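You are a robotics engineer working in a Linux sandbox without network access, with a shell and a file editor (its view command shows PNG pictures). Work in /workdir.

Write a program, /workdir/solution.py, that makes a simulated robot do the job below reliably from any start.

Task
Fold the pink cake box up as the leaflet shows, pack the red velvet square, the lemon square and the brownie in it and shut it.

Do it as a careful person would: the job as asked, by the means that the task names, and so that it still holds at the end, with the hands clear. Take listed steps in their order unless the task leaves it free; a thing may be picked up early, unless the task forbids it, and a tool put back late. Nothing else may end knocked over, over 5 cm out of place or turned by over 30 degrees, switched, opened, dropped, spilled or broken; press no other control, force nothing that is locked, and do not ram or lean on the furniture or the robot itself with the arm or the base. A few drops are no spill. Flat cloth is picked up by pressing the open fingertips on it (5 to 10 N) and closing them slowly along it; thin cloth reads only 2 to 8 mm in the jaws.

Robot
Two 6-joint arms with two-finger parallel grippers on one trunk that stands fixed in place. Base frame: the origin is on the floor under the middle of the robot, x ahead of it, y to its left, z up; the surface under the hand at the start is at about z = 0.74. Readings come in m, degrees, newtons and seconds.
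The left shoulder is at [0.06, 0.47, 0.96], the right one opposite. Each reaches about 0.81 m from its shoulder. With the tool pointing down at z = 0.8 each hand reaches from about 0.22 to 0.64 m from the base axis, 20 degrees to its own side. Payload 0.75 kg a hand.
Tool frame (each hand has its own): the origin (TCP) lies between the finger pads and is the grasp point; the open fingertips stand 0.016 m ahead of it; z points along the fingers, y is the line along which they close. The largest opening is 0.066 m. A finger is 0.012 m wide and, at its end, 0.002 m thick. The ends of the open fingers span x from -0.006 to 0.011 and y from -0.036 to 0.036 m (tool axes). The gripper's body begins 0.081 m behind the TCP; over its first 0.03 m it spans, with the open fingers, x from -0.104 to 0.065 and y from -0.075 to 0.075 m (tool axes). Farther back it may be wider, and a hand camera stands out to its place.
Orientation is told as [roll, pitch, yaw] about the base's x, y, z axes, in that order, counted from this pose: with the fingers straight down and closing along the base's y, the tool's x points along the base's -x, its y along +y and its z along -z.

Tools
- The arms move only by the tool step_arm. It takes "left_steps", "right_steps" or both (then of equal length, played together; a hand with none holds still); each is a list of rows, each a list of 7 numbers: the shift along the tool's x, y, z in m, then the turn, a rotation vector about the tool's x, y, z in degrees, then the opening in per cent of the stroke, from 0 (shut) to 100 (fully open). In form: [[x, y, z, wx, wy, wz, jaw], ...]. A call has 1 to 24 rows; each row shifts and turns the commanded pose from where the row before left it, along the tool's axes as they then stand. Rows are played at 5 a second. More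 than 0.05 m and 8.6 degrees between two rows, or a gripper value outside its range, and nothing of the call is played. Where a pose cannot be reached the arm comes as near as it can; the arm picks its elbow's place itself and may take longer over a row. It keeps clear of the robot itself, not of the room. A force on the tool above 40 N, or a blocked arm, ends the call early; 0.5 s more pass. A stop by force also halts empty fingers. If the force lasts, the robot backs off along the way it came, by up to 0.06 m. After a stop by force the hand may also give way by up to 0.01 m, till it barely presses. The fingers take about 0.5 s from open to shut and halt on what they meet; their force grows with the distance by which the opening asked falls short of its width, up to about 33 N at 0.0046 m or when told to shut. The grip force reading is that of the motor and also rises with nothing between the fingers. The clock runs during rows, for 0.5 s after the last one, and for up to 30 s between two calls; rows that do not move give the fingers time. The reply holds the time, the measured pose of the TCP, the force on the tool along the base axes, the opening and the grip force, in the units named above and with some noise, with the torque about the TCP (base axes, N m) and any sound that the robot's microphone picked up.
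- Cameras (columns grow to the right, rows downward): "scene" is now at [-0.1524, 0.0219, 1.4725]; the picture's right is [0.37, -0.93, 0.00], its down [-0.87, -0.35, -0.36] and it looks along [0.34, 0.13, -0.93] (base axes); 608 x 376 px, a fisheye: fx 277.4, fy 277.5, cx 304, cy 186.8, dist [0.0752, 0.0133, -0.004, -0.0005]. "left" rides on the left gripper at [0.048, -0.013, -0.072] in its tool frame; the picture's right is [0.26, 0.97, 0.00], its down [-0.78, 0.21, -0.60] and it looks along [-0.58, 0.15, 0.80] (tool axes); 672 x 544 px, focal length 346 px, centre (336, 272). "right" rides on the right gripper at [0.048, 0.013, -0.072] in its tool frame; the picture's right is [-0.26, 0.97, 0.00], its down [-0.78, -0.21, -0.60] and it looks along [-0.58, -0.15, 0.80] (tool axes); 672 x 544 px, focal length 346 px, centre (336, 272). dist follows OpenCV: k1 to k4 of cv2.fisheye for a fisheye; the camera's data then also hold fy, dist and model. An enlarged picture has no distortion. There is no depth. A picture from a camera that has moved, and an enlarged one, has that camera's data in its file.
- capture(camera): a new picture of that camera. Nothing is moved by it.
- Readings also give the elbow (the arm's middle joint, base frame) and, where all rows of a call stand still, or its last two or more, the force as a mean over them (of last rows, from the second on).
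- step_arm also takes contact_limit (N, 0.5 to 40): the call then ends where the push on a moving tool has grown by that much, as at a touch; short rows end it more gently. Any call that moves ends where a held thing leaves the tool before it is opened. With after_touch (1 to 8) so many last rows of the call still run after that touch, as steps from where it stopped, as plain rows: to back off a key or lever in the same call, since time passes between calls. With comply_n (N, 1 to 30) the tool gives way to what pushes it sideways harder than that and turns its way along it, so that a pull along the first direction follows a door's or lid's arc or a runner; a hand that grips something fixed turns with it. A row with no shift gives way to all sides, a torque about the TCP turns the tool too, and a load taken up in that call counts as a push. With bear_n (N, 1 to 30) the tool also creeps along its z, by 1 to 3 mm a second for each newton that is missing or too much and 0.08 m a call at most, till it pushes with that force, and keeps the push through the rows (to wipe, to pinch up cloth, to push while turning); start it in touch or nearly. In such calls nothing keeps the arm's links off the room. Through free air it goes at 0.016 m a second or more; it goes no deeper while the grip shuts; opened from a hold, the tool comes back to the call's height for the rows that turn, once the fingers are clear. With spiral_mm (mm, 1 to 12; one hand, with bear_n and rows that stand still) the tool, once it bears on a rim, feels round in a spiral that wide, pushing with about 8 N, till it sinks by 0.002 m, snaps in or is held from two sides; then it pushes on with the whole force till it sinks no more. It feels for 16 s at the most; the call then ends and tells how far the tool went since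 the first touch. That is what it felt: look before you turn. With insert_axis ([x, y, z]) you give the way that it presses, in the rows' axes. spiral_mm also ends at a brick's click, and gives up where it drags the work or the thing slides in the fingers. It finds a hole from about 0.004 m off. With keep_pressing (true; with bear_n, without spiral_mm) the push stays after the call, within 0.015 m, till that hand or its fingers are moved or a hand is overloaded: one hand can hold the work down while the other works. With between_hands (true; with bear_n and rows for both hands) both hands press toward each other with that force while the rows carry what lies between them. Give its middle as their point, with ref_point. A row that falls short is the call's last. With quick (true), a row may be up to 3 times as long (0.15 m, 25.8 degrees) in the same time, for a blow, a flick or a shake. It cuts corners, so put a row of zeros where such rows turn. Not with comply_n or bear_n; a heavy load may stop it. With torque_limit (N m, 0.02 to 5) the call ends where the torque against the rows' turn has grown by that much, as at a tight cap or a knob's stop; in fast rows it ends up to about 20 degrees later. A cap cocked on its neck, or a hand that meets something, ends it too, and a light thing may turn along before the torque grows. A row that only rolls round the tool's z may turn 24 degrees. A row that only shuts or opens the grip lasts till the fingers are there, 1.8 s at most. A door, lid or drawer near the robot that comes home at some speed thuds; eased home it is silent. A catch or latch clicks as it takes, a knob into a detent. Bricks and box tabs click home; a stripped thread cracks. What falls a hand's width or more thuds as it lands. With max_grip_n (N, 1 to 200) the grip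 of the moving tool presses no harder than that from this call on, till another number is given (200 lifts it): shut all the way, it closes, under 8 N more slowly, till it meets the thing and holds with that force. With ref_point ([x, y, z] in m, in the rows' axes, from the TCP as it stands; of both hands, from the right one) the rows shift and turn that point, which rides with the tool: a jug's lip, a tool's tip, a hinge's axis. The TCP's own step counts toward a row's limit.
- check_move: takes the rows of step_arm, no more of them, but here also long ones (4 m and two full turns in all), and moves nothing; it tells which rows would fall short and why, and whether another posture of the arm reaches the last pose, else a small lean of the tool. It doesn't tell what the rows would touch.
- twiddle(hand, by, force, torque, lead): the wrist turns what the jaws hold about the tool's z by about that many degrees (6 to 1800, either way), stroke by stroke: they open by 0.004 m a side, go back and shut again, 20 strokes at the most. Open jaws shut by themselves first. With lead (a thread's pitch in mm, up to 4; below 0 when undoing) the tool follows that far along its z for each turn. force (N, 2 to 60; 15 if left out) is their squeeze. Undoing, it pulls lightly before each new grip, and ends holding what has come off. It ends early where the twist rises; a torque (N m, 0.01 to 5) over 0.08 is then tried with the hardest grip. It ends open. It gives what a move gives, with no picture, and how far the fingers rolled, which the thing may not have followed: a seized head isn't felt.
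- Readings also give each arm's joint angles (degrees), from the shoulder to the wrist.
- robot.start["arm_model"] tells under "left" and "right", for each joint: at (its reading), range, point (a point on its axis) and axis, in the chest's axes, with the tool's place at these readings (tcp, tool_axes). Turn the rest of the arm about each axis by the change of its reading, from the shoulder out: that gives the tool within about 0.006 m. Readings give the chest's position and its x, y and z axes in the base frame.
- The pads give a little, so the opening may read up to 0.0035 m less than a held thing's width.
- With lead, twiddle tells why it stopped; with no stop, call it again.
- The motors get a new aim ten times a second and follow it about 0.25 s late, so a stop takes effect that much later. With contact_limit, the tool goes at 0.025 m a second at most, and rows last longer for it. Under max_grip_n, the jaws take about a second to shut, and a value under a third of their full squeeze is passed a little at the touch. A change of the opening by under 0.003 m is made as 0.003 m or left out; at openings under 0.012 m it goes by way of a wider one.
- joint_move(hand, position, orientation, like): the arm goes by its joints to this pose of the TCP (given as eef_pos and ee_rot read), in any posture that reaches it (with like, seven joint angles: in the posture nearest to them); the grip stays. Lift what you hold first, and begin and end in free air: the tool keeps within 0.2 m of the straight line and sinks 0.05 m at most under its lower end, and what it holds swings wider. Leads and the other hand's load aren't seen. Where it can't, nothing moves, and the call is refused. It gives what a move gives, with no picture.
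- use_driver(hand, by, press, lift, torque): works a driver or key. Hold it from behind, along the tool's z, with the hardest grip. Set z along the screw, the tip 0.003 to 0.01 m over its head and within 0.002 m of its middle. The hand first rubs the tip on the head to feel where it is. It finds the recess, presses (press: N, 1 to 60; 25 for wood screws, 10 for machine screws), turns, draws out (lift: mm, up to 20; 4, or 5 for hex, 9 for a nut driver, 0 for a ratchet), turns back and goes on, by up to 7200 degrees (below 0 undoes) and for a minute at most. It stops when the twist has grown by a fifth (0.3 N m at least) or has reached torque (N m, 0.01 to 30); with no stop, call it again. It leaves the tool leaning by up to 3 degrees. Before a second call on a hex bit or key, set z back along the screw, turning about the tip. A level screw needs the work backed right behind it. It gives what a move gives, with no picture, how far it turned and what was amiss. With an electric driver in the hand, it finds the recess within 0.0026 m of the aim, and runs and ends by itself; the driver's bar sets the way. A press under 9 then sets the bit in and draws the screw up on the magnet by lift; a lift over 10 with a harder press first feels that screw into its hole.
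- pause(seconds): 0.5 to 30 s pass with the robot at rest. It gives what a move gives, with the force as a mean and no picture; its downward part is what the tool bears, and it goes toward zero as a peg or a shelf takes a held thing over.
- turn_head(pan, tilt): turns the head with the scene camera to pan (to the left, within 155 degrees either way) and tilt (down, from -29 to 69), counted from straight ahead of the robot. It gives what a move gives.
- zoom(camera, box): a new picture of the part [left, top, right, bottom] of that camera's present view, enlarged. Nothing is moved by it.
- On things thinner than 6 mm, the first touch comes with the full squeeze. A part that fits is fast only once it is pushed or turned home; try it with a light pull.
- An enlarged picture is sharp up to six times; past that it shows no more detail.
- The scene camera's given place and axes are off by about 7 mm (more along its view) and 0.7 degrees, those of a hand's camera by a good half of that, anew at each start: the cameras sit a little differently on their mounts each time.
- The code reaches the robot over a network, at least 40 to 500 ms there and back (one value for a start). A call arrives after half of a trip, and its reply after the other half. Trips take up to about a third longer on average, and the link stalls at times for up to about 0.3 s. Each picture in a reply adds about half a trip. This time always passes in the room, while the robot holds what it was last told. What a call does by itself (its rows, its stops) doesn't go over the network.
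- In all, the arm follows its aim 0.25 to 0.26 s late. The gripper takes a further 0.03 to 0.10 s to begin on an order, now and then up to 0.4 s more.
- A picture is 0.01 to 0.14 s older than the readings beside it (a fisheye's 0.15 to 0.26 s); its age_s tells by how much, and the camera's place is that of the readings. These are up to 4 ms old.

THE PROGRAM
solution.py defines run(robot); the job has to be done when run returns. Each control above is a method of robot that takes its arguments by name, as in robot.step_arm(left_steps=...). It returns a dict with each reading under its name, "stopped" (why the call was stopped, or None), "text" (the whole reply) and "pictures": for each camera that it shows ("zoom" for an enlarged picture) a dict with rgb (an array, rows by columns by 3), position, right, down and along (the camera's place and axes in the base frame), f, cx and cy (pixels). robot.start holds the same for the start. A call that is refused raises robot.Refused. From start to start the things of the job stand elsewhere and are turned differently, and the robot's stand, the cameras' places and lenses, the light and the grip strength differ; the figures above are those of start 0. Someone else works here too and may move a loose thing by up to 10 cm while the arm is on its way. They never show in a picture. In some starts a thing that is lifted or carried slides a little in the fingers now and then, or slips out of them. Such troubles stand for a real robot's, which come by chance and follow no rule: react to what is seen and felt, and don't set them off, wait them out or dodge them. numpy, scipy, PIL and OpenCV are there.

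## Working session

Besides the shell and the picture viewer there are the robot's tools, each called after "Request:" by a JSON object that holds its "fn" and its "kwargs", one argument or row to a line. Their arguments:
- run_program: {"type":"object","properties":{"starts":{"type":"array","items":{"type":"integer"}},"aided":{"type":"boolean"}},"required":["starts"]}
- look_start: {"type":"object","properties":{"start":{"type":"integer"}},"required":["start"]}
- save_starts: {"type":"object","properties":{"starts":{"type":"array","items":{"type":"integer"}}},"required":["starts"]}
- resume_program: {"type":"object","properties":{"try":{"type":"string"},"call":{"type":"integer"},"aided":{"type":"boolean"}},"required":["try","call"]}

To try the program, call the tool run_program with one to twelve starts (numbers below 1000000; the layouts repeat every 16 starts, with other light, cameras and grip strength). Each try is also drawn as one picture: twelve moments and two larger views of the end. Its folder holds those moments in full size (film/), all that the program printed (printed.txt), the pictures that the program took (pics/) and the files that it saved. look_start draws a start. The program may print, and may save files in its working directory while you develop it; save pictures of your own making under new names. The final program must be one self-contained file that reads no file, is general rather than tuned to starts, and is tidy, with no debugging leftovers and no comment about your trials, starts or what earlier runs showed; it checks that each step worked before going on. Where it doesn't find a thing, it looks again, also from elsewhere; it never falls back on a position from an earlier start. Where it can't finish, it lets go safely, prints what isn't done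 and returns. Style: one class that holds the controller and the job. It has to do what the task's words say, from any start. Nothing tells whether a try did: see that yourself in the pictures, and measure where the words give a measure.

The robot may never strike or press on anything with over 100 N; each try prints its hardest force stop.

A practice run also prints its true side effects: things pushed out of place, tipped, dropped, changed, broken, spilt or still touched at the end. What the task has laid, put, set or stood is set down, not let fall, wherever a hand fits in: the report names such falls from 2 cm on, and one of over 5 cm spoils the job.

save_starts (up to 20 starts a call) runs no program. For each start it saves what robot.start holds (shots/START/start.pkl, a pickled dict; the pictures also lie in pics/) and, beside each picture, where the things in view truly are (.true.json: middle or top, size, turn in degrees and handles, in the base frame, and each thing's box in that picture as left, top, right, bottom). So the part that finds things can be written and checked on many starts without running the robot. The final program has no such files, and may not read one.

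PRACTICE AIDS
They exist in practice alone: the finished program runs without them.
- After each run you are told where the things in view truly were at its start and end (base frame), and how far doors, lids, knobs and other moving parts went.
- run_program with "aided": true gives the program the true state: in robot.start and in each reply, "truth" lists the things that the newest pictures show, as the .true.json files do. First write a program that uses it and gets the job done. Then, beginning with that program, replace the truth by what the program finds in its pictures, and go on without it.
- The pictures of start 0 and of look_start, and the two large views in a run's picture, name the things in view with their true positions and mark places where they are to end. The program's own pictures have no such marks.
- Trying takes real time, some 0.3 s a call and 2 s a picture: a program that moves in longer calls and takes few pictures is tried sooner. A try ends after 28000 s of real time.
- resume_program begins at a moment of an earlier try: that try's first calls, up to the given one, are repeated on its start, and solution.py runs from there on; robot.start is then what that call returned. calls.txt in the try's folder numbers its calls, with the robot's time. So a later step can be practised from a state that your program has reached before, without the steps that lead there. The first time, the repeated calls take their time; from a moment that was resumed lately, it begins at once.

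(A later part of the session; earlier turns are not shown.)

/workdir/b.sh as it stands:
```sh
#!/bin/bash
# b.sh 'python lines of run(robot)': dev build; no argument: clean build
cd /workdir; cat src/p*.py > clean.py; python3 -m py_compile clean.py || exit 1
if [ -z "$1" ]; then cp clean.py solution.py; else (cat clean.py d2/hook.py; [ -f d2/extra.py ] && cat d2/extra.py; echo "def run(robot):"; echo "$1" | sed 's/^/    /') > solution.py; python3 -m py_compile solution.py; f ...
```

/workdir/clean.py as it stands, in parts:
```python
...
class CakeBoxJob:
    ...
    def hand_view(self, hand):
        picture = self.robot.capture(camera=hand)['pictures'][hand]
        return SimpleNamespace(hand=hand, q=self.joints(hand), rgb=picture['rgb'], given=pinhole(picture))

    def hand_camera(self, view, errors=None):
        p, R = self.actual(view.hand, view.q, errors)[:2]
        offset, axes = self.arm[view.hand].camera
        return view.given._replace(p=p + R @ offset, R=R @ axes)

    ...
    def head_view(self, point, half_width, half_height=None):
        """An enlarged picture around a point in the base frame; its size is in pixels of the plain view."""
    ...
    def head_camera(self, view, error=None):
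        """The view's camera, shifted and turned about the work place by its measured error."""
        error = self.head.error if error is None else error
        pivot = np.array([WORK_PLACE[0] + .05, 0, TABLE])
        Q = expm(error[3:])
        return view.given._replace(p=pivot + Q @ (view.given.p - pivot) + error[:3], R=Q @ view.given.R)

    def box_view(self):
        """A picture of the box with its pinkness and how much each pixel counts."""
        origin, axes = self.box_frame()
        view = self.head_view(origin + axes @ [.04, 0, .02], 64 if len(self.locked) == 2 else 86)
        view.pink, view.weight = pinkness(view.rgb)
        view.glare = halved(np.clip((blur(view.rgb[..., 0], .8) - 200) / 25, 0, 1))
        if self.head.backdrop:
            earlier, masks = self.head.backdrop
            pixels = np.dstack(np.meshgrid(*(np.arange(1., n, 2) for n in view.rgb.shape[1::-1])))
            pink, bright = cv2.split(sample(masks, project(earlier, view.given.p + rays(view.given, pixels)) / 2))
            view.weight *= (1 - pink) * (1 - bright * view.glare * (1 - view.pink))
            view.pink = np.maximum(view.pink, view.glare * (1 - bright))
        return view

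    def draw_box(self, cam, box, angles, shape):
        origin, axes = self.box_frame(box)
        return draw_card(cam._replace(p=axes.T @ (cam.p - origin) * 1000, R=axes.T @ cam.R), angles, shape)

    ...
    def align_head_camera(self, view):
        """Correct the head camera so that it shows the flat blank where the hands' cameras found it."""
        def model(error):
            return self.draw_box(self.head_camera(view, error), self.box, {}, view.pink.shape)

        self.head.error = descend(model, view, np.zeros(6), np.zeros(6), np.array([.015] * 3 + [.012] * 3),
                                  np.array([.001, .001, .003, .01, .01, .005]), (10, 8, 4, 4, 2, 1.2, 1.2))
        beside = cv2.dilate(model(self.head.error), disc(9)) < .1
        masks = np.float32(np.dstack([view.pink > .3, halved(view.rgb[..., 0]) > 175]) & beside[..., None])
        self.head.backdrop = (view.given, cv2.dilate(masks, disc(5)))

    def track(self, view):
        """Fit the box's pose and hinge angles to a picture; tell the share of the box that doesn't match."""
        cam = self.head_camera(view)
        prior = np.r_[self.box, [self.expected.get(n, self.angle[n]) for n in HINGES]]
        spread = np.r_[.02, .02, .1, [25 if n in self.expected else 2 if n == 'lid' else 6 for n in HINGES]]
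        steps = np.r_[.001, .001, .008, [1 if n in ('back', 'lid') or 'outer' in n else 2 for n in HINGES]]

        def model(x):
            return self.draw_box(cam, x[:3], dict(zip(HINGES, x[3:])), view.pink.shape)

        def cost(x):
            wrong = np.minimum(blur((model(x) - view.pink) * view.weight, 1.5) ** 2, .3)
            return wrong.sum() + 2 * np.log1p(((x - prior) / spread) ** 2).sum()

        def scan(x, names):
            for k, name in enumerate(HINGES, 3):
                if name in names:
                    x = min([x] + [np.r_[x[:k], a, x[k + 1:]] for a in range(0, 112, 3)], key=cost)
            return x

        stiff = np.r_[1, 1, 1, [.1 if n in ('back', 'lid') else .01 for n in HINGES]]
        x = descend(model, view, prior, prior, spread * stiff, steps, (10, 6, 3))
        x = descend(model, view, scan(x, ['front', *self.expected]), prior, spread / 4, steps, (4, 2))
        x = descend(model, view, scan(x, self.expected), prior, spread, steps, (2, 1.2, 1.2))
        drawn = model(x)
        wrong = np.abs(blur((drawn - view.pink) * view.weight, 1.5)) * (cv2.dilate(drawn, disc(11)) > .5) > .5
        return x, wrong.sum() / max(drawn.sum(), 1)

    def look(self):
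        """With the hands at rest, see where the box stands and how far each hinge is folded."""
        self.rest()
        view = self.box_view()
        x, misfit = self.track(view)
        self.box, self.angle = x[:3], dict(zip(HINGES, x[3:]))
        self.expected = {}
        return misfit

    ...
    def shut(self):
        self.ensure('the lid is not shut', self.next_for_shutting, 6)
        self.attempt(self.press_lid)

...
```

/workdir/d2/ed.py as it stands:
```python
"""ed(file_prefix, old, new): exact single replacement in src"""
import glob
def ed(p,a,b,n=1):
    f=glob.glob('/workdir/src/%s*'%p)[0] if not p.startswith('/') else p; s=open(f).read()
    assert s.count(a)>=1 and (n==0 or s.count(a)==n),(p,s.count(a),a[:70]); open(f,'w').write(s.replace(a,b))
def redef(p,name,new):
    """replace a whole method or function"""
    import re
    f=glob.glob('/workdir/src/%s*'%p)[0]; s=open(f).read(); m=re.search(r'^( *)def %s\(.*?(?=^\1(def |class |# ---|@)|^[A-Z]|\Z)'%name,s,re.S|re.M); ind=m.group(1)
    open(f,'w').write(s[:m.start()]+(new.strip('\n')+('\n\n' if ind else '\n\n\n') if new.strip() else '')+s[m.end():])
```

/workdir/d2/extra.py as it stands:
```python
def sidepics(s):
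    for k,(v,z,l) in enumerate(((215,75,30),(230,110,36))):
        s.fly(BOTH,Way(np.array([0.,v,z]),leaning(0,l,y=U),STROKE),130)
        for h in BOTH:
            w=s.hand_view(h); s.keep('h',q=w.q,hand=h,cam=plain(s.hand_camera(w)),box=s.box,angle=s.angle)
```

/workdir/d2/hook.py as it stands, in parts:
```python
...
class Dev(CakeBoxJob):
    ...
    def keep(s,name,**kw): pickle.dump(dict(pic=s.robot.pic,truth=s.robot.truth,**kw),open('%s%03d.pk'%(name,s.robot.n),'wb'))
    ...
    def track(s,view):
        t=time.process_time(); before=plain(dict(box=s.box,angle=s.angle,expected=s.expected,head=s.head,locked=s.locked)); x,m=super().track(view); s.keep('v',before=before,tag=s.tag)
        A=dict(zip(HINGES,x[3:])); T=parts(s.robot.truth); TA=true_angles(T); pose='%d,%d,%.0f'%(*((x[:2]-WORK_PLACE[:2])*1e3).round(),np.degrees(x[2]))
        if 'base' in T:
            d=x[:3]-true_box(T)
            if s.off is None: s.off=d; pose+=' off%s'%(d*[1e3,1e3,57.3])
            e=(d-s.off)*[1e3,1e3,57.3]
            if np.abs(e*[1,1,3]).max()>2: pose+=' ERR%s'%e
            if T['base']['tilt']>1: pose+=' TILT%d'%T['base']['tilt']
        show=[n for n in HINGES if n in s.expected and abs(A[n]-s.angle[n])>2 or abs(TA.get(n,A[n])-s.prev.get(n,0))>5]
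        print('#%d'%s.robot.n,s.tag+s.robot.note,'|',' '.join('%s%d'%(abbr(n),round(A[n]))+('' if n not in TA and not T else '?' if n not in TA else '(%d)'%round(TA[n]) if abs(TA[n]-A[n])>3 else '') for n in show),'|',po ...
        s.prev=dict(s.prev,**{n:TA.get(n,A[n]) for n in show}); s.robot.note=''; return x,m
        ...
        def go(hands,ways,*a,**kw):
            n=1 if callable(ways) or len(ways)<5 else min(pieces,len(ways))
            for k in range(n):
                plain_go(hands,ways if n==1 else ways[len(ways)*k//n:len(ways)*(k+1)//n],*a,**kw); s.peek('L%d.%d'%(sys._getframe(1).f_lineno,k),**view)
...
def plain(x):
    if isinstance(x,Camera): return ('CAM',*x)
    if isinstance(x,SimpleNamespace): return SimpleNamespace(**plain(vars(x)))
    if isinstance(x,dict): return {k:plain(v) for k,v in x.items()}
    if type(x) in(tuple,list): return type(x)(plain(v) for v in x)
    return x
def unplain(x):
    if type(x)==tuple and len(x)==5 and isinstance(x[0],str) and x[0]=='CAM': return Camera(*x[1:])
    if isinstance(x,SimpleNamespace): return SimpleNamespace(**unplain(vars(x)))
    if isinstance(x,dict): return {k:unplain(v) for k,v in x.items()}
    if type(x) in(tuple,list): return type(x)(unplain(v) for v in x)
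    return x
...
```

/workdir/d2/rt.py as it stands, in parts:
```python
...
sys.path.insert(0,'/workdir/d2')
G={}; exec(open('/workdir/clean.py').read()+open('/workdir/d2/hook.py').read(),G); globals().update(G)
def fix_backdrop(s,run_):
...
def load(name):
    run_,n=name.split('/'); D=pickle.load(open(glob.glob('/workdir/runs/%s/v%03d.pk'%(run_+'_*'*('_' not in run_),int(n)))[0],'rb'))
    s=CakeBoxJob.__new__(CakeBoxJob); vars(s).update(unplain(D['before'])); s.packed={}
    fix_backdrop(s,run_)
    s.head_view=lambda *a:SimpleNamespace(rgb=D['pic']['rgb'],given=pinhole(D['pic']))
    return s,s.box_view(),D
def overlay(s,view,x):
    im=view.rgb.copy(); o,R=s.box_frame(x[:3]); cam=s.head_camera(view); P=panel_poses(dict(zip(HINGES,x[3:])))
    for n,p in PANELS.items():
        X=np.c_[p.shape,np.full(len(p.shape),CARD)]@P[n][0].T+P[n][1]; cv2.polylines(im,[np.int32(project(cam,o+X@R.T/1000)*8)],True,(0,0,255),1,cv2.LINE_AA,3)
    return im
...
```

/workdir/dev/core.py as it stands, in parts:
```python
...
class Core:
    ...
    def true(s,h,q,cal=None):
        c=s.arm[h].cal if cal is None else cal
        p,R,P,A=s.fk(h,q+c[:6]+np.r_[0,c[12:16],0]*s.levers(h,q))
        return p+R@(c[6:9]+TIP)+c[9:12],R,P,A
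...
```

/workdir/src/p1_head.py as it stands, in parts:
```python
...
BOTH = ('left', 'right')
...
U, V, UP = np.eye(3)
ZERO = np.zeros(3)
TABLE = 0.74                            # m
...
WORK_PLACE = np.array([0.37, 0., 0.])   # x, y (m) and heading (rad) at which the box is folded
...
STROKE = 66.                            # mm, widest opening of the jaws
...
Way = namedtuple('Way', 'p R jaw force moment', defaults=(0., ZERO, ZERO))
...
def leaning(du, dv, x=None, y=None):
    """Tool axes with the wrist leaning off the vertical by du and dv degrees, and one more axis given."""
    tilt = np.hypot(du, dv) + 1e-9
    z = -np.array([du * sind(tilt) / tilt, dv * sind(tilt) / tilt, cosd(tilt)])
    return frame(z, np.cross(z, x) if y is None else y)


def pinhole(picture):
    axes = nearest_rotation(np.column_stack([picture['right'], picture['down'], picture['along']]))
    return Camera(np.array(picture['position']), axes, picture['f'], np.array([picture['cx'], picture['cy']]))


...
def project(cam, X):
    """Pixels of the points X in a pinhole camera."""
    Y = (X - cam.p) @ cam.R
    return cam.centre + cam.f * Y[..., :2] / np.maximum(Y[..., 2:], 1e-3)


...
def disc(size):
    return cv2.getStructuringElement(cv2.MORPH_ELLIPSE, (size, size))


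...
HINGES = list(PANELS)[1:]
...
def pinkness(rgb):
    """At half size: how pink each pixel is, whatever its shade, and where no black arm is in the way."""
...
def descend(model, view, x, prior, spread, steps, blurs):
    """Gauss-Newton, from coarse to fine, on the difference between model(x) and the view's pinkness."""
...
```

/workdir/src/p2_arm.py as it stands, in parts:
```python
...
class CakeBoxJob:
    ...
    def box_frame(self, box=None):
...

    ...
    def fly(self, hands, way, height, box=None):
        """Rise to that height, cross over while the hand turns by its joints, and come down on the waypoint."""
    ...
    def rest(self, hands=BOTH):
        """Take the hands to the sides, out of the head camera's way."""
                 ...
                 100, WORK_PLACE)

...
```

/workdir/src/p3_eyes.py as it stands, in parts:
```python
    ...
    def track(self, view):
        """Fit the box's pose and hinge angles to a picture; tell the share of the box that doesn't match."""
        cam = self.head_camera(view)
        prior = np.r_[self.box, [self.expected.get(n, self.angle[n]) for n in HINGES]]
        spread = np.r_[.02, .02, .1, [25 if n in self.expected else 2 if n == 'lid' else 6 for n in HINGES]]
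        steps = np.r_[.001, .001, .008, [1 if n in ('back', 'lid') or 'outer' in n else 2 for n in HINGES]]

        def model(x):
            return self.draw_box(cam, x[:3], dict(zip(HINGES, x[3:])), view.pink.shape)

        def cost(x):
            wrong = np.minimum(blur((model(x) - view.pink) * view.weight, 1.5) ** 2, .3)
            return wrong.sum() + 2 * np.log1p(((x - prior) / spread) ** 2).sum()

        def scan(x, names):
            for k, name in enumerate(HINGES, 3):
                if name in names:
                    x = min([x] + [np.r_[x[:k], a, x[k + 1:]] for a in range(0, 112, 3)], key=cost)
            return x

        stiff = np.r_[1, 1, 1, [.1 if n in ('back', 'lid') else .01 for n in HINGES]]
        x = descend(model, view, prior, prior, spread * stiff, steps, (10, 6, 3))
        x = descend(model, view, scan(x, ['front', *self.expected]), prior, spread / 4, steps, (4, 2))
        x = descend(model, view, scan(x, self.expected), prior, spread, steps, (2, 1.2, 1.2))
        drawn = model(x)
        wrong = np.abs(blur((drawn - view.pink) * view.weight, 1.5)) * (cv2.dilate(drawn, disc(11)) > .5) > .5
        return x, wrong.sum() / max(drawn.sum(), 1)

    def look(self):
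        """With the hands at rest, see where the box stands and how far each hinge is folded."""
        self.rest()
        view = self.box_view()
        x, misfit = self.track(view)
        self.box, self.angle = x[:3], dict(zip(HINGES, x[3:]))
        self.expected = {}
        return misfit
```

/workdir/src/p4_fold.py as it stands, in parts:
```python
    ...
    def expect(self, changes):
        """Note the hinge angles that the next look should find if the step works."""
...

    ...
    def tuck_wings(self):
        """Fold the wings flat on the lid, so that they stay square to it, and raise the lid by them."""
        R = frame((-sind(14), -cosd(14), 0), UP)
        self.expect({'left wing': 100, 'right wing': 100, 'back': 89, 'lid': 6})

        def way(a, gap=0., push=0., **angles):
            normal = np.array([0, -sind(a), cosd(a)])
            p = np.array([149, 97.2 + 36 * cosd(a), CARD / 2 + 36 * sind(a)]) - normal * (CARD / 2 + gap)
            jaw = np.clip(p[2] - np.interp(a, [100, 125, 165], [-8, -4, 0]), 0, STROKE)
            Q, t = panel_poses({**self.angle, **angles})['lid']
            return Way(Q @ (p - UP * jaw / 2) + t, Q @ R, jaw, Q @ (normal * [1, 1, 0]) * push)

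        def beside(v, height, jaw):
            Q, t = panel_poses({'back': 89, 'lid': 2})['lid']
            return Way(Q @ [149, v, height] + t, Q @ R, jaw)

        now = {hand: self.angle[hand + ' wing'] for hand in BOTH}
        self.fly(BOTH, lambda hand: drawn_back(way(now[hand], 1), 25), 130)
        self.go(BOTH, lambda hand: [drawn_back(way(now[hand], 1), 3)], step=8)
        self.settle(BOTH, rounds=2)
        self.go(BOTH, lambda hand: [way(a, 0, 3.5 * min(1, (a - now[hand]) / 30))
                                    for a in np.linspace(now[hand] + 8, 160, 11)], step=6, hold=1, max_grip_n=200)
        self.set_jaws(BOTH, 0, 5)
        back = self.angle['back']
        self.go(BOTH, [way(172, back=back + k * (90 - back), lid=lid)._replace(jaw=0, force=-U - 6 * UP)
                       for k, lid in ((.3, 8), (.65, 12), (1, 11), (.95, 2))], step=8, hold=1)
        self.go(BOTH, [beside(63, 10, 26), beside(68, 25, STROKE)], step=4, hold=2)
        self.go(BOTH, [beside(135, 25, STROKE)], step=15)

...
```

View /tmp/m.png

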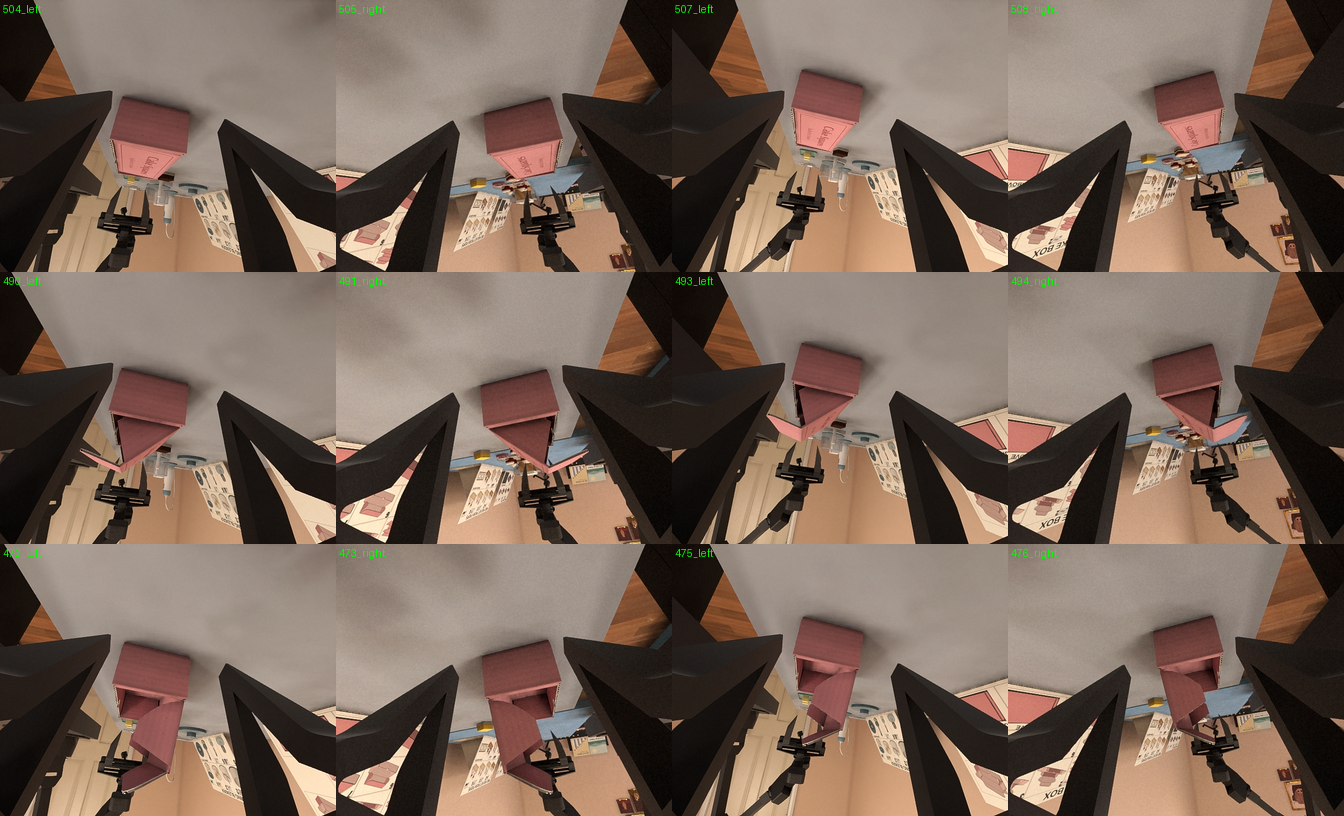

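```bash
cd /workdir; rm d2/extra.py; cat d2/rt.py; cat > /tmp/e.py <<'E'
exec(open('d2/ed.py').read())
ed('p3',"""        view.pink, view.weight = pinkness(view.rgb)
""","""        view.cams = [self.head_camera(view)]
        view.pink, view.weight = pinkness(view.rgb)
""")
ed('p3',"""    def draw_box(self, cam,""",'''    def add_side_view(self, view):
        """Join a hand camera's picture from beside the box to the view; only that shows a lid ajar."""
        self.fly('left', Way(np.array([0., 180, 177]), leaning(0, 40, y=U), STROKE), 177)
        side = self.hand_view('left')
        self.rest('left')
        cam, size = self.hand_camera(side), len(view.rgb)
        zoom = size / (.8 * cam.f)
        shift = size / 2 - zoom * project(cam, self.box_frame()[0] + .05 * UP)
        pink, weight = pinkness(cv2.warpAffine(side.rgb, np.c_[zoom * np.eye(2), shift + (zoom - 1) / 2], (size, size)))
        view.cams.append(cam._replace(f=zoom * cam.f, centre=zoom * cam.centre + shift))
        view.pink, view.weight = np.hstack([view.pink, pink]), np.hstack([view.weight, weight])

    def draw_box(self, cam,''')
ed('p3',"""        cam = self.head_camera(view)
        prior =""","""        shape = len(view.pink), view.pink.shape[1] // len(view.cams)
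        prior =""")
ed('p3',"""            return self.draw_box(cam, x[:3], dict(zip(HINGES, x[3:])), view.pink.shape)""","""            return np.hstack([self.draw_box(cam, x[:3], dict(zip(HINGES, x[3:])), shape) for cam in view.cams])""")
ed('p3',"""        view = self.box_view()
        x, misfit""","""        view = self.box_view()
        if 'lid' in self.expected:
            self.add_side_view(view)
        x, misfit""")
ed('p3',"""        beside = cv2.dilate(model(self.head.error), disc(9)) < .1
""","""        view.cams = [self.head_camera(view)]
        beside = cv2.dilate(model(self.head.error), disc(9)) < .1
""")
E
python3 /tmp/e.py
python3 - <<'E'
import re
s=open('/workdir/d2/hook.py').read()
s=s.replace("s.keep('v',before=before,tag=s.tag)","s.keep('v',before=before,tag=s.tag,view=plain(view) if len(view.cams)>1 else None)")
open('/workdir/d2/hook.py','w').write(s)
E
./b.sh "k={853:'079_start2/428',862:'080_start2/442'}.get(int(robot.start['time']),'077_start2/411'); s=begin(robot,k); s.angle.update(back=90); s.expect({'lid':85,'flap':95} if k[2]!='7' else {'left wing': 100, 'right wing': 100, 'back': 89, 'lid': 6}); s.look()"
```

```text
"""re-run the tracker on saved views: rt.py [-s] RUN/N ..."""
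import sys,pickle,glob
sys.path.insert(0,'/workdir/d2')
G={}; exec(open('/workdir/clean.py').read()+open('/workdir/d2/hook.py').read(),G); globals().update(G)
def fix_backdrop(s,run_):
    b=s.head.backdrop
    if b is None or b[1].ndim==3: return
    st=glob.glob('/workdir/runs/%s'%(run_+'_*'*('_' not in run_)))[0].split('_')[-1]
    for f in sorted(glob.glob('/workdir/runs/*_%s/v*.pk'%st)):
        D=pickle.load(open(f,'rb'))
        if np.allclose(pinhole(D['pic']).R,b[0].R): break
    else: raise SystemExit('no backdrop')
    bright=cv2.dilate(np.float32(halved(D['pic']['rgb'][...,0])>175),disc(5))
    B=unplain(D['before']); blank=cv2.dilate(s.draw_box(s.head_camera(SimpleNamespace(given=b[0])),B['box'],{},b[1].shape),disc(9))<.1
    s.head.backdrop=(b[0],np.dstack([b[1],bright*blank]).astype('f4'))
def load(name):
    run_,n=name.split('/'); D=pickle.load(open(glob.glob('/workdir/runs/%s/v%03d.pk'%(run_+'_*'*('_' not in run_),int(n)))[0],'rb'))
    s=CakeBoxJob.__new__(CakeBoxJob); vars(s).update(unplain(D['before'])); s.packed={}
    fix_backdrop(s,run_)
    s.head_view=lambda *a:SimpleNamespace(rgb=D['pic']['rgb'],given=pinhole(D['pic']))
    return s,s.box_view(),D
def overlay(s,view,x):
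    im=view.rgb.copy(); o,R=s.box_frame(x[:3]); cam=s.head_camera(view); P=panel_poses(dict(zip(HINGES,x[3:])))
    for n,p in PANELS.items():
        X=np.c_[p.shape,np.full(len(p.shape),CARD)]@P[n][0].T+P[n][1]; cv2.polylines(im,[np.int32(project(cam,o+X@R.T/1000)*8)],True,(0,0,255),1,cv2.LINE_AA,3)
    return im
if __name__=='__main__':
    ims=[]
    for name in [a for a in sys.argv[1:] if a[0]!='-']:
        s,view,D=load(name); t=time.time(); x,m=s.track(view); T=parts(D['truth']); TA=true_angles(T); A=dict(zip(HINGES,x[3:]))
        print(name,D['tag'],'m%.0f'%(m*1e3),'%.1fs'%(time.time()-t),(x[:3]-true_box(T))*[1e3,1e3,57.3] if 'base' in T else '',*['%s%d(%s)'%(abbr(n),round(A[n]),round(TA[n]) if n in TA else '?') for n in HINGES if abs(A[n]-TA.get(n,0))>4])
        ims.append(overlay(s,view,x))
    if '-s' in sys.argv: cv2.imwrite('/tmp/rt.png',np.hstack([cv2.resize(i,(640,640)) for i in ims[:3]])[...,::-1])
```

Request:
{"fn": "resume_program", "kwargs": {
  "try": "079_start2",
  "call": 428,
  "aided": true
}}

```text
start 2: the program ran to its end; ended at 865 s after 5 calls; force stops 0; side effects: none; picture: runs/084_start2/film.png
truly, at the start (base frame, m): pink cake box middle [0.331, 0.067, 0.741], turned -70.0 degrees; red velvet square middle [0.415, 0.312, 0.755], turned -31.0 degrees; pink cake box inside top [0.335, 0.068, 0.743], turned -70.0 degrees; lemon square middle [0.556, 0.323, 0.754], turned -55.0 degrees; brownie middle [0.433, -0.281, 0.752], turned 74.0 degrees; pink cake box right front ear middle [0.306, -0.074, 0.741], turned to -0.0 degrees (shut 90.0, open 0.0); pink cake box front wall middle [0.263, 0.042, 0.741], turned to -0.0 degrees (shut 90.0, open 0.0); pink cake box right outer wall middle [0.377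, -0.063, 0.741], turned to -0.0 degrees (shut 90.0, open 0.0); pink cake box right wall top middle [0.388, -0.093, 0.741], turned to -0.0 degrees (shut 90.0, open 0.0); pink cake box left lid wing middle [0.427, 0.226, 0.741], turned to 0.0 degrees (shut 90.0, open 0.0); pink cake box left back ear middle [0.356, 0.207, 0.741], turned to 0.0 degrees (shut 90.0, open 0.0); pink cake box right inner wall middle [0.399, -0.123, 0.741], turned to -0.0 degrees (shut 90.0, open 0.0); pink cake box left inner wall middle [0.263, 0.256, 0.741], turned to -0.0 degrees (shut 90.0, open 0.0); pink cake box left wall top middle [0.274, 0.227, 0.741], turned to -0.0 degrees (shut 90.0, open 0.0); pink cake box right back ear middle [0.44, -0.026, 0.741], turned to 0.0 degrees (shut 90.0, open 0.0); pink cake box left outer wall middle [0.285, 0.196, 0.741], turned to -0.0 degrees (shut 90.0, open 0.0)
truly, at the end (base frame, m): pink cake box middle [0.349, 0.016, 0.741], turned -92.0 degrees; red velvet square middle [0.421, 0.313, 0.755], turned -32.0 degrees; lemon square middle [0.556, 0.323, 0.754], turned -55.0 degrees; brownie middle [0.432, -0.281, 0.752], turned 74.0 degrees; butter cube middle [0.315, -0.433, 0.757], turned -85.0 degrees; butter plate middle [0.315, -0.46, 0.744], turned -90.0 degrees; butter cube middle [0.315, -0.487, 0.757], turned -94.0 degrees; creaming paddle middle [0.445, -0.46, 0.786], turned 0.0 degrees; push pop lid middle [0.43, 0.473, 0.754], turned -90.0 degrees; pink cake box left wall top middle [0.353, 0.121, 0.8], turned to 87.0 degrees (shut 90.0, open 0.0); swirl-topped sponge middle [0.437, 0.572, 0.766], turned -90.0 degrees; pink cake box left lid wing middle [0.351, 0.109, 0.813], turned to 100.0 degrees (shut 90.0, open 0.0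); pink cake box left outer wall middle [0.353, 0.124, 0.771], turned to 89.5 degrees (shut 90.0, open 0.0); pink cake box left front ear middle [0.329, 0.122, 0.769], turned to 89.3 degrees (shut 90.0, open 0.0); pink cake box left inner wall middle [0.353, 0.117, 0.772], turned to 92.3 degrees (shut 90.0, open 0.0); pink cake box right wall top middle [0.344, -0.09, 0.8], turned to 86.4 degrees (shut 90.0, open 0.0)
truly, parts that move: pink cake box right front ear turns from 90 (shut) to 0 (open) degrees: -0 at the start, -0 to -0 on the way, -0 at the end; pink cake box front wall turns from 90 (shut) to 0 (open) degrees: -0 at the start, -0 to -0 on the way, -0 at the end; pink cake box right outer wall turns from 90 (shut) to 0 (open) degrees: -0 at the start, -0 to -0 on the way, -0 at the end; pink cake box right wall top turns from 90 (shut) to 0 (open) degrees: -0 at the start, -0 to 86.4 on the way, 86.4 at the end; pink cake box left lid wing turns from 90 (shut) to 0 (open) degrees: 0 at the start, 0 to 100 on the way, 100 at the end; pink cake box left back ear turns from 90 (shut) to 0 (open) degrees: 0 at the start, 0 to 0 on the way, 0 at the end; pink cake box right inner wall turns from 90 (shut) to 0 (open) degrees: -0 at the start, -0 to -0 on the way, -0 at the end; pink cake box left inner wall turns from 90 (shut) to 0 (open) degrees: -0 at the start, -0 to 92.3 on the way, 92.3 at the end
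#433 shut_lid | lid47 fl50(57) Rfe84? | -15,23,-1 ERR[2.1 1.5 0.1] m18
```

Request:
{"fn": "resume_program", "kwargs": {
  "try": "077_start2",
  "call": 411,
  "aided": true
}}

```text
start 2: the program ran to its end; ended at 840 s after 5 calls; force stops 0; side effects: none; picture: runs/085_start2/film.png
truly, at the start (base frame, m): pink cake box middle [0.331, 0.067, 0.741], turned -70.0 degrees; red velvet square middle [0.415, 0.312, 0.755], turned -31.0 degrees; pink cake box inside top [0.335, 0.068, 0.743], turned -70.0 degrees; lemon square middle [0.556, 0.323, 0.754], turned -55.0 degrees; brownie middle [0.433, -0.281, 0.752], turned 74.0 degrees; pink cake box right front ear middle [0.306, -0.074, 0.741], turned to -0.0 degrees (shut 90.0, open 0.0); pink cake box front wall middle [0.263, 0.042, 0.741], turned to -0.0 degrees (shut 90.0, open 0.0); pink cake box right outer wall middle [0.377, -0.063, 0.741], turned to -0.0 degrees (shut 90.0, open 0.0); pink cake box right wall top middle [0.388, -0.093, 0.741], turned to -0.0 degrees (shut 90.0, open 0.0); pink cake box left lid wing middle [0.427, 0.226, 0.741], turned to 0.0 degrees (shut 90.0, open 0.0); pink cake box left back ear middle [0.356, 0.207, 0.741], turned to 0.0 degrees (shut 90.0, open 0.0); pink cake box right inner wall middle [0.399, -0.123, 0.741], turned to -0.0 degrees (shut 90.0, open 0.0); pink cake box left inner wall middle [0.263, 0.256, 0.741], turned to -0.0 degrees (shut 90.0, open 0.0); pink cake box left wall top middle [0.274, 0.227, 0.741], turned to -0.0 degrees (shut 90.0, open 0.0); pink cake box right back ear middle [0.44, -0.026, 0.741], turned to 0.0 degrees (shut 90.0, open 0.0); pink cake box left outer wall middle [0.285, 0.196, 0.741],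 turned to -0.0 degrees (shut 90.0, open 0.0)
truly, at the end (base frame, m): pink cake box middle [0.357, 0.014, 0.741], turned -93.0 degrees; red velvet square middle [0.421, 0.313, 0.755], turned -32.0 degrees; pink cake box inside top [0.361, 0.013, 0.743], turned -93.0 degrees; lemon square middle [0.556, 0.323, 0.754], turned -55.0 degrees; brownie middle [0.432, -0.281, 0.752], turned 74.0 degrees; butter cube middle [0.315, -0.433, 0.757], turned -85.0 degrees; butter plate middle [0.315, -0.46, 0.744], turned -90.0 degrees; butter cube middle [0.315, -0.487, 0.757], turned -94.0 degrees; creaming paddle middle [0.445, -0.46, 0.786], turned 0.0 degrees; push pop lid middle [0.43, 0.473, 0.754], turned -90.0 degrees; swirl-topped sponge middle [0.437, 0.572, 0.766], turned -90.0 degrees; pink cake box left wall top middle [0.361, 0.119, 0.8], turned to 87.0 degrees (shut 90.0, open 0.0); pink cake box left lid wing middle [0.381, 0.106, 0.839], turned to 100.2 degrees (shut 90.0, open 0.0); pink cake box left outer wall middle [0.362, 0.122, 0.771], turned to 89.5 degrees (shut 90.0, open 0.0); pink cake box left front ear middle [0.337, 0.12, 0.769], turned to 89.3 degrees (shut 90.0, open 0.0); pink cake box left inner wall middle [0.361, 0.115, 0.772], turned to 92.3 degrees (shut 90.0, open 0.0)
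truly, parts that move: pink cake box right front ear turns from 90 (shut) to 0 (open) degrees: -0 at the start, -0 to -0 on the way, -0 at the end; pink cake box front wall turns from 90 (shut) to 0 (open) degrees: -0 at the start, -0 to -0 on the way, -0 at the end; pink cake box right outer wall turns from 90 (shut) to 0 (open) degrees: -0 at the start, -0 to -0 on the way, -0 at the end; pink cake box right wall top turns from 90 (shut) to 0 (open) degrees: -0 at the start, -0 to -0 on the way, -0 at the end; pink cake box left lid wing turns from 90 (shut) to 0 (open) degrees: 0 at the start, 0 to 100.2 on the way, 100.2 at the end; pink cake box left back ear turns from 90 (shut) to 0 (open) degrees: 0 at the start, 0 to 0 on the way, 0 at the end; pink cake box right inner wall turns from 90 (shut) to 0 (open) degrees: -0 at the start, -0 to -0 on the way, -0 at the end; pink cake box left inner wall turns from 90 (shut) to 0 (open) degrees: -0 at the start, -0 to 92.3 on the way, 92.3 at the end
#416 tuck_wings | B93? lid3(7) fl56 | -5,21,-2 ERR[ 3.5  1.7 -0. ] m24
```

Request:
{"fn": "resume_program", "kwargs": {
  "try": "080_start2",
  "call": 442,
  "aided": true
}}

```text
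start 2: the program ran to its end; ended at 874 s after 5 calls; force stops 0; side effects: none; picture: runs/086_start2/film.png
truly, at the start (base frame, m): pink cake box middle [0.331, 0.067, 0.741], turned -70.0 degrees; red velvet square middle [0.415, 0.312, 0.755], turned -31.0 degrees; pink cake box inside top [0.335, 0.068, 0.743], turned -70.0 degrees; lemon square middle [0.556, 0.323, 0.754], turned -55.0 degrees; brownie middle [0.433, -0.281, 0.752], turned 74.0 degrees; pink cake box right front ear middle [0.306, -0.074, 0.741], turned to -0.0 degrees (shut 90.0, open 0.0); pink cake box front wall middle [0.263, 0.042, 0.741], turned to -0.0 degrees (shut 90.0, open 0.0); pink cake box right outer wall middle [0.377, -0.063, 0.741], turned to -0.0 degrees (shut 90.0, open 0.0); pink cake box right wall top middle [0.388, -0.093, 0.741], turned to -0.0 degrees (shut 90.0, open 0.0); pink cake box left lid wing middle [0.427, 0.226, 0.741], turned to 0.0 degrees (shut 90.0, open 0.0); pink cake box left back ear middle [0.356, 0.207, 0.741], turned to 0.0 degrees (shut 90.0, open 0.0); pink cake box right inner wall middle [0.399, -0.123, 0.741], turned to -0.0 degrees (shut 90.0, open 0.0); pink cake box left inner wall middle [0.263, 0.256, 0.741], turned to -0.0 degrees (shut 90.0, open 0.0); pink cake box left wall top middle [0.274, 0.227, 0.741], turned to -0.0 degrees (shut 90.0, open 0.0); pink cake box right back ear middle [0.44, -0.026, 0.741], turned to 0.0 degrees (shut 90.0, open 0.0); pink cake box left outer wall middle [0.285, 0.196, 0.741], turned to -0.0 degrees (shut 90.0, open 0.0)
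truly, at the end (base frame, m): pink cake box middle [0.335, 0.016, 0.741], turned -91.0 degrees; red velvet square middle [0.421, 0.313, 0.755], turned -32.0 degrees; lemon square middle [0.556, 0.323, 0.754], turned -55.0 degrees; brownie middle [0.432, -0.281, 0.752], turned 74.0 degrees; butter cube middle [0.315, -0.433, 0.757], turned -85.0 degrees; butter plate middle [0.315, -0.46, 0.744], turned -90.0 degrees; butter cube middle [0.315, -0.487, 0.757], turned -94.0 degrees; creaming paddle middle [0.445, -0.46, 0.786], turned 0.0 degrees; push pop lid middle [0.43, 0.473, 0.754], turned -90.0 degrees; pink cake box left wall top middle [0.337, 0.122, 0.8], turned to 87.0 degrees (shut 90.0, open 0.0); swirl-topped sponge middle [0.437, 0.572, 0.766], turned -90.0 degrees; pink cake box left outer wall middle [0.337, 0.125, 0.771], turned to 89.5 degrees (shut 90.0, open 0.0); pink cake box left front ear middle [0.312, 0.122, 0.769], turned to 89.3 degrees (shut 90.0, open 0.0); pink cake box left inner wall middle [0.337, 0.118, 0.772], turned to 92.3 degrees (shut 90.0, open 0.0); pink cake box left lid wing middle [0.339, 0.11, 0.777], turned to 99.9 degrees (shut 90.0, open 0.0); pink cake box right wall top middle [0.333, -0.089, 0.8], turned to 86.4 degrees (shut 90.0, open 0.0)
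truly, parts that move: pink cake box right front ear turns from 90 (shut) to 0 (open) degrees: -0 at the start, -0 to -0 on the way, -0 at the end; pink cake box front wall turns from 90 (shut) to 0 (open) degrees: -0 at the start, -0 to -0 on the way, -0 at the end; pink cake box right outer wall turns from 90 (shut) to 0 (open) degrees: -0 at the start, -0 to -0 on the way, -0 at the end; pink cake box right wall top turns from 90 (shut) to 0 (open) degrees: -0 at the start, -0 to 86.4 on the way, 86.4 at the end; pink cake box left lid wing turns from 90 (shut) to 0 (open) degrees: 0 at the start, 0 to 99.9 on the way, 99.9 at the end; pink cake box left back ear turns from 90 (shut) to 0 (open) degrees: 0 at the start, 0 to 0 on the way, 0 at the end; pink cake box right inner wall turns from 90 (shut) to 0 (open) degrees: -0 at the start, -0 to -0 on the way, -0 at the end; pink cake box left inner wall turns from 90 (shut) to 0 (open) degrees: -0 at the start, -0 to 92.3 on the way, 92.3 at the end
#447 shut_lid | lid83(92) fl96(88) Rbe102? | -30,24,-0 ERR[1.4 2.3 0.1] m10
```

```bash
cd /workdir; python3 - <<'E'
s=open('/workdir/d2/rt.py').read()
a=s.index('def fix_backdrop'); b=s.index('def load')
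s=s[:a]+s[b:]
s=s.replace("    fix_backdrop(s,run_)\n","")
s=s.replace("    return s,s.box_view(),D","    return s,unplain(D['view']) if D.get('view') else s.box_view(),D")
s=s.replace("        ims.append(overlay(s,view,x))","""        ims.append(overlay(s,view,x))
        if '-r' in sys.argv:
            n=len(view.pink); dr=np.hstack([s.draw_box(c,x[:3],A,(n,n)) for c in view.cams]); ims[-1]=np.uint8(np.clip(np.dstack([view.pink,dr,1-view.weight]),0,1)*255)""")
s+="    if '-r' in sys.argv: cv2.imwrite('/tmp/rt.png',cv2.resize(np.vstack(ims),None,fx=1.3,fy=1.3)[...,::-1])\n"
open('/workdir/d2/rt.py','w').write(s)
E
python3 d2/rt.py -r 084/433 085/416 086/447
```

```text
084/433 shut_lid m18 1.2s [5.9 7.4 0.9] fl50(57) Lbe89(?) Lw104(100) Lt97(87) Li97(92) Rfe84(?) Rbe100(?) Rw102(?) Ro89(?) Rt91(?) Ri94(?)
085/416 tuck_wings m24 1.7s [7.3 7.6 0.8] B93(?) lid3(7) Lfe85(89) Lbe88(?) Lt96(87) Li97(92) Rfe81(?) Rbe97(?) Rw99(?) Ro89(?) Rt84(?) Ri92(?)
086/447 shut_lid m10 1.2s [5.2 8.2 0.9] lid83(92) fl96(88) Lfe85(89) Lbe96(?) Lt95(87) Rfe82(?) Rbe102(?) Rw100(?) Ro89(?) Rt87(?) Ri94(?)
```

View /tmp/rt.png

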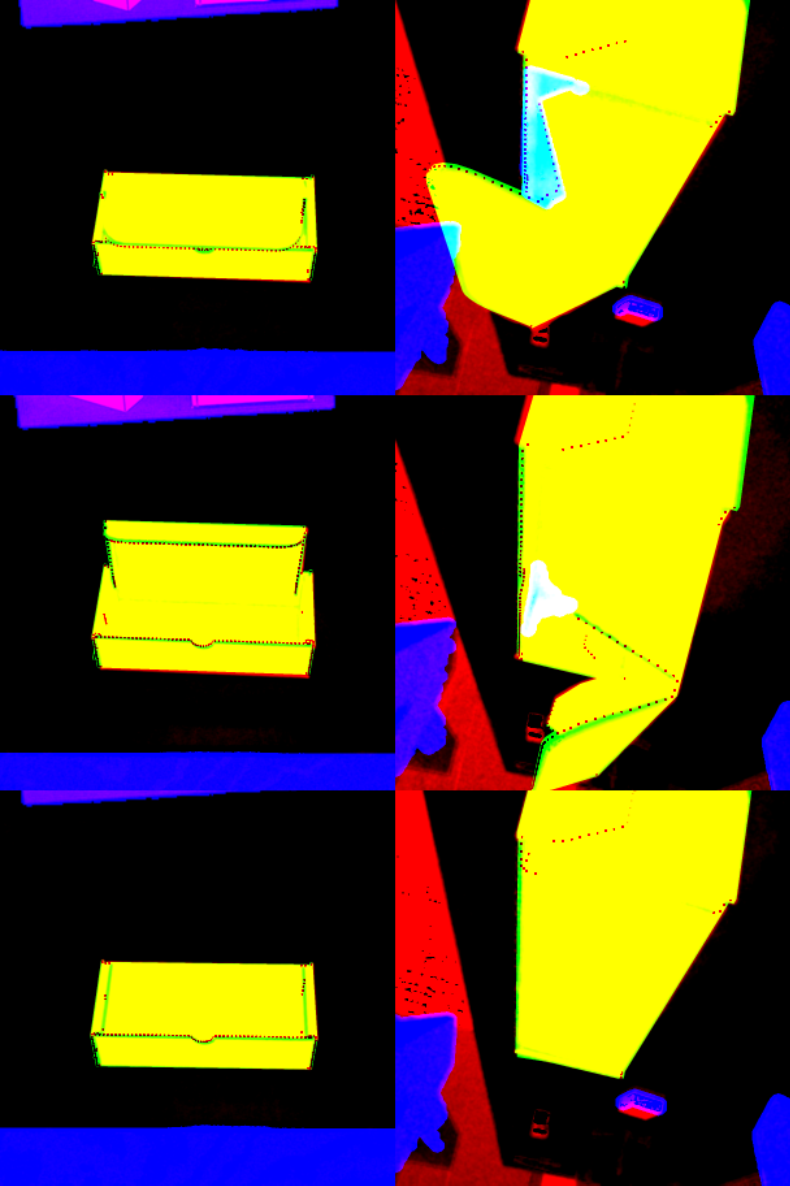

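```bash
cd /workdir; cat > /tmp/e.py <<'E'
exec(open('d2/ed.py').read())
ed('p3',"""        view.cams = [self.head_camera(view)]
        view.pink, view.weight = pinkness(view.rgb)
""","""        view.pink, view.weight = pinkness(view.rgb)
""")
ed('p3',"""        view.cams = [self.head_camera(view)]
        beside""","""        beside""")
redef('p3','add_side_view','@@@\n')
s=open('src/p3_eyes.py').read().replace('@@@\n\n','').replace('@@@\n',''); open('src/p3_eyes.py','w').write(s)
ed('p3',"""        shape = len(view.pink), view.pink.shape[1] // len(view.cams)
        prior =""","""        cam = self.head_camera(view)
        prior =""")
ed('p3',"""            return np.hstack([self.draw_box(cam, x[:3], dict(zip(HINGES, x[3:])), shape) for cam in view.cams])""","""            return self.draw_box(cam, x[:3], dict(zip(HINGES, x[3:])), view.pink.shape)""")
ed('p3',"""        if 'lid' in self.expected:
            self.add_side_view(view)
""","")
ed('p3',"""    def look(self):""",'''    def side_view(self):
        """The middle of a hand camera's picture from beside the box."""
        self.fly('left', Way(np.array([0., 180, 177]), leaning(0, 40, y=U), STROKE), 177)
        view = self.hand_view('left')
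        self.rest('left')
        cam = self.hand_camera(view)
        zoom = 600 / cam.f
        shift = 280 - zoom * project(cam, self.box_frame()[0] + .05 * UP)
        view.cam = cam._replace(f=zoom * cam.f, centre=zoom * cam.centre + shift)
        view.pink, view.weight = pinkness(cv2.warpAffine(view.rgb, np.c_[zoom * np.eye(2), shift], (560, 560)))
        return view

    def measure_lid(self, view):
        """Fit the lid and its flap to a view from the side; from the head, a lid ajar looks shut."""
        def model(x):
            angles = {**self.angle, 'front': 90, 'back': 90, 'lid': x[3], 'flap': x[4]}
            return self.draw_box(view.cam._replace(p=view.cam.p + x[:3]), self.box, angles, view.pink.shape)

        starts = [np.r_[ZERO, lid, flap] for lid, flap in ((90, 90), (72, 100), (47, 58), (20, 58))]
        fits = [descend(model, view, x, x, np.r_[[.005] * 3, 15, 15], np.r_[[.001] * 3, 1, 2], (6, 3, 1.5))
                for x in starts]
        x = min(fits, key=lambda x: np.abs((model(x) - view.pink) * view.weight).sum())
        self.angle.update(back=90, lid=x[3], flap=x[4])

    def look(self):''')
ed('p3',"""        self.expected = {}
        return misfit""","""        if self.expected.get('lid', 0) > 45:
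            self.measure_lid(self.side_view())
        self.expected = {}
        return misfit""")
ed('p3',"2 if n == 'lid' else 6 for n in HINGES]]","2 if n in ('back', 'lid') else 6 for n in HINGES]]")
ed('p4',"""        self.expect({'left wing': 100, 'right wing': 100, 'back': 89, 'lid': 6})
""","""        self.expect({'left wing': 100, 'right wing': 100, 'lid': 6})
""")
ed('p4',"""        self.go(BOTH, [beside(63, 10, 26)""","""        self.angle['back'] = 90
        self.go(BOTH, [beside(63, 10, 26)""")
E
python3 /tmp/e.py; sed -i "s/,view=plain(view) if len(view.cams)>1 else None//" d2/hook.py; sed -i "s/unplain(D\['view'\]) if D.get('view') else //; s/for c in view.cams/for c in [s.head_camera(view)]/" d2/rt.py; ./b.sh; cat > /tmp/t.py <<'E'
exec(open('d2/rt.py').read().split("if __name__")[0])
for name in ('084/433','086/447'):
    s,view,D=load(name); x,m=s.track(view); s.box=x[:3]; s.angle=dict(zip(HINGES,x[3:])); v=unplain(D['view']); n=len(v.pink)
    t=time.time(); s.measure_lid(SimpleNamespace(cam=v.cams[1],pink=v.pink[:,n:],weight=v.weight[:,n:])); print(name,s.angle['lid'],s.angle['flap'],time.time()-t)
s,view,D=load('077/411'); s.expected={'left wing': 100, 'right wing': 100, 'lid': 6}; s.angle['back']=90; x,m=s.track(view); print(x[:3]*[1e3,1e3,57.3],dict(zip(HINGES[:4],x[3:].round())))
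E
python3 /tmp/t.py
```

```text
084/433 51.48099497793616 48.54597138148968 0.17354416847229004
086/447 89.54633413199868 109.12844851358605 0.1739962100982666
[362.1  20.4  -2.1] {'front': np.float64(90.0), 'back': np.float64(96.0), 'lid': np.float64(-3.0), 'flap': np.float64(57.0)}
```

```bash
cd /workdir
python3 - <<'E'
import json,glob,numpy as np
for k in range(16):
    T={}
    for f in glob.glob('/workdir/shots/%d/pics/*.true.json'%k)+glob.glob('/workdir/shots/%d/*.true.json'%k):
        D=json.load(open(f)); D=D if isinstance(D,list) else D.get('things',D)
        for t in D: T[t['name']]=t
    b=T['pink cake box']; print(k,'box %.2f,%.2f,%d'%(*b['centre'][:2],b['yaw']+90),*['%s %.2f,%.2f,%d'%(n[:3],*T[n]['centre'][:2],T[n]['yaw']) if n in T else n[:3]+' ?' for n in('red velvet square','lemon square','brownie')])
print(T['brownie'])
E
cat > d2/extra.py <<'E'
def cakepics(s):
    for y in (.3,-.33):
        s.head_view(np.array([.43,y,TABLE]),70); s.keep('c',cam=plain(s.head_camera(SimpleNamespace(given=pinhole(s.robot.pic)))))
    for h,(x,y) in (('left',(.42,.313)),('left',(.556,.323)),('right',(.432,-.281))):
        for z in (110,55):
            s.fly(h,Way(np.array([x*1e3-370,abs(y)*1e3,z]),leaning(-8,0,x=-U),STROKE),110,WORK_PLACE)
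            w=s.hand_view(h); s.keep('h',cam=plain(s.hand_camera(w)))
E
./b.sh "s=begin(robot,'077_start2/400'); cakepics(s)"
```

```text
0 box 0.40,-0.01,11 red 0.29,0.29,57 lem 0.46,0.26,-25 bro 0.34,-0.30,-91
1 box 0.40,0.02,5 red 0.50,0.30,150 lem 0.53,0.23,-46 bro 0.50,-0.28,37
2 box 0.33,0.07,20 red 0.41,0.31,-31 lem 0.56,0.32,-55 bro 0.43,-0.28,74
3 box 0.35,-0.03,14 red 0.34,0.23,17 lem 0.47,0.23,-23 bro 0.60,-0.30,108
4 box 0.34,-0.01,16 red 0.38,0.28,-54 lem 0.47,0.24,-130 bro 0.40,-0.29,150
5 box 0.34,0.01,-10 red 0.29,0.25,4 lem 0.52,0.23,53 bro 0.48,-0.32,-157
6 box 0.33,-0.06,16 red 0.40,0.25,-17 lem 0.30,0.24,77 bro 0.28,-0.31,-174
7 box 0.35,-0.01,8 red 0.34,0.33,145 lem 0.42,0.26,124 bro 0.43,-0.31,-84
8 box 0.41,-0.04,10 red 0.31,0.24,134 lem 0.50,0.22,172 bro 0.34,-0.42,106
9 box 0.34,0.00,20 red 0.43,0.29,-36 lem 0.35,0.25,86 bro 0.31,-0.29,-101
10 box 0.30,0.03,2 red 0.38,0.29,-137 lem 0.56,0.30,59 bro 0.32,-0.30,73
11 box 0.32,-0.02,8 red 0.33,0.27,-53 lem 0.47,0.27,84 bro 0.42,-0.32,-95
12 box 0.32,-0.06,39 red 0.28,0.23,105 lem 0.47,0.26,-20 bro 0.25,-0.28,-2
13 box 0.35,0.01,-24 red 0.29,0.31,-76 lem 0.47,0.32,116 bro 0.55,-0.29,126
14 box 0.40,0.04,2 red 0.50,0.22,-120 lem 0.52,0.32,-155 bro 0.42,-0.31,91
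15 box 0.35,0.07,-13 red 0.54,0.24,-141 lem 0.49,0.32,-159 bro 0.30,-0.28,21
{'name': 'brownie', 'centre': [0.299, -0.285, 0.752], 'size': [0.046, 0.046, 0.025], 'yaw': 21.0, 'tilt': 0, 'foot_top_z': [0.74, 0.765]}
```

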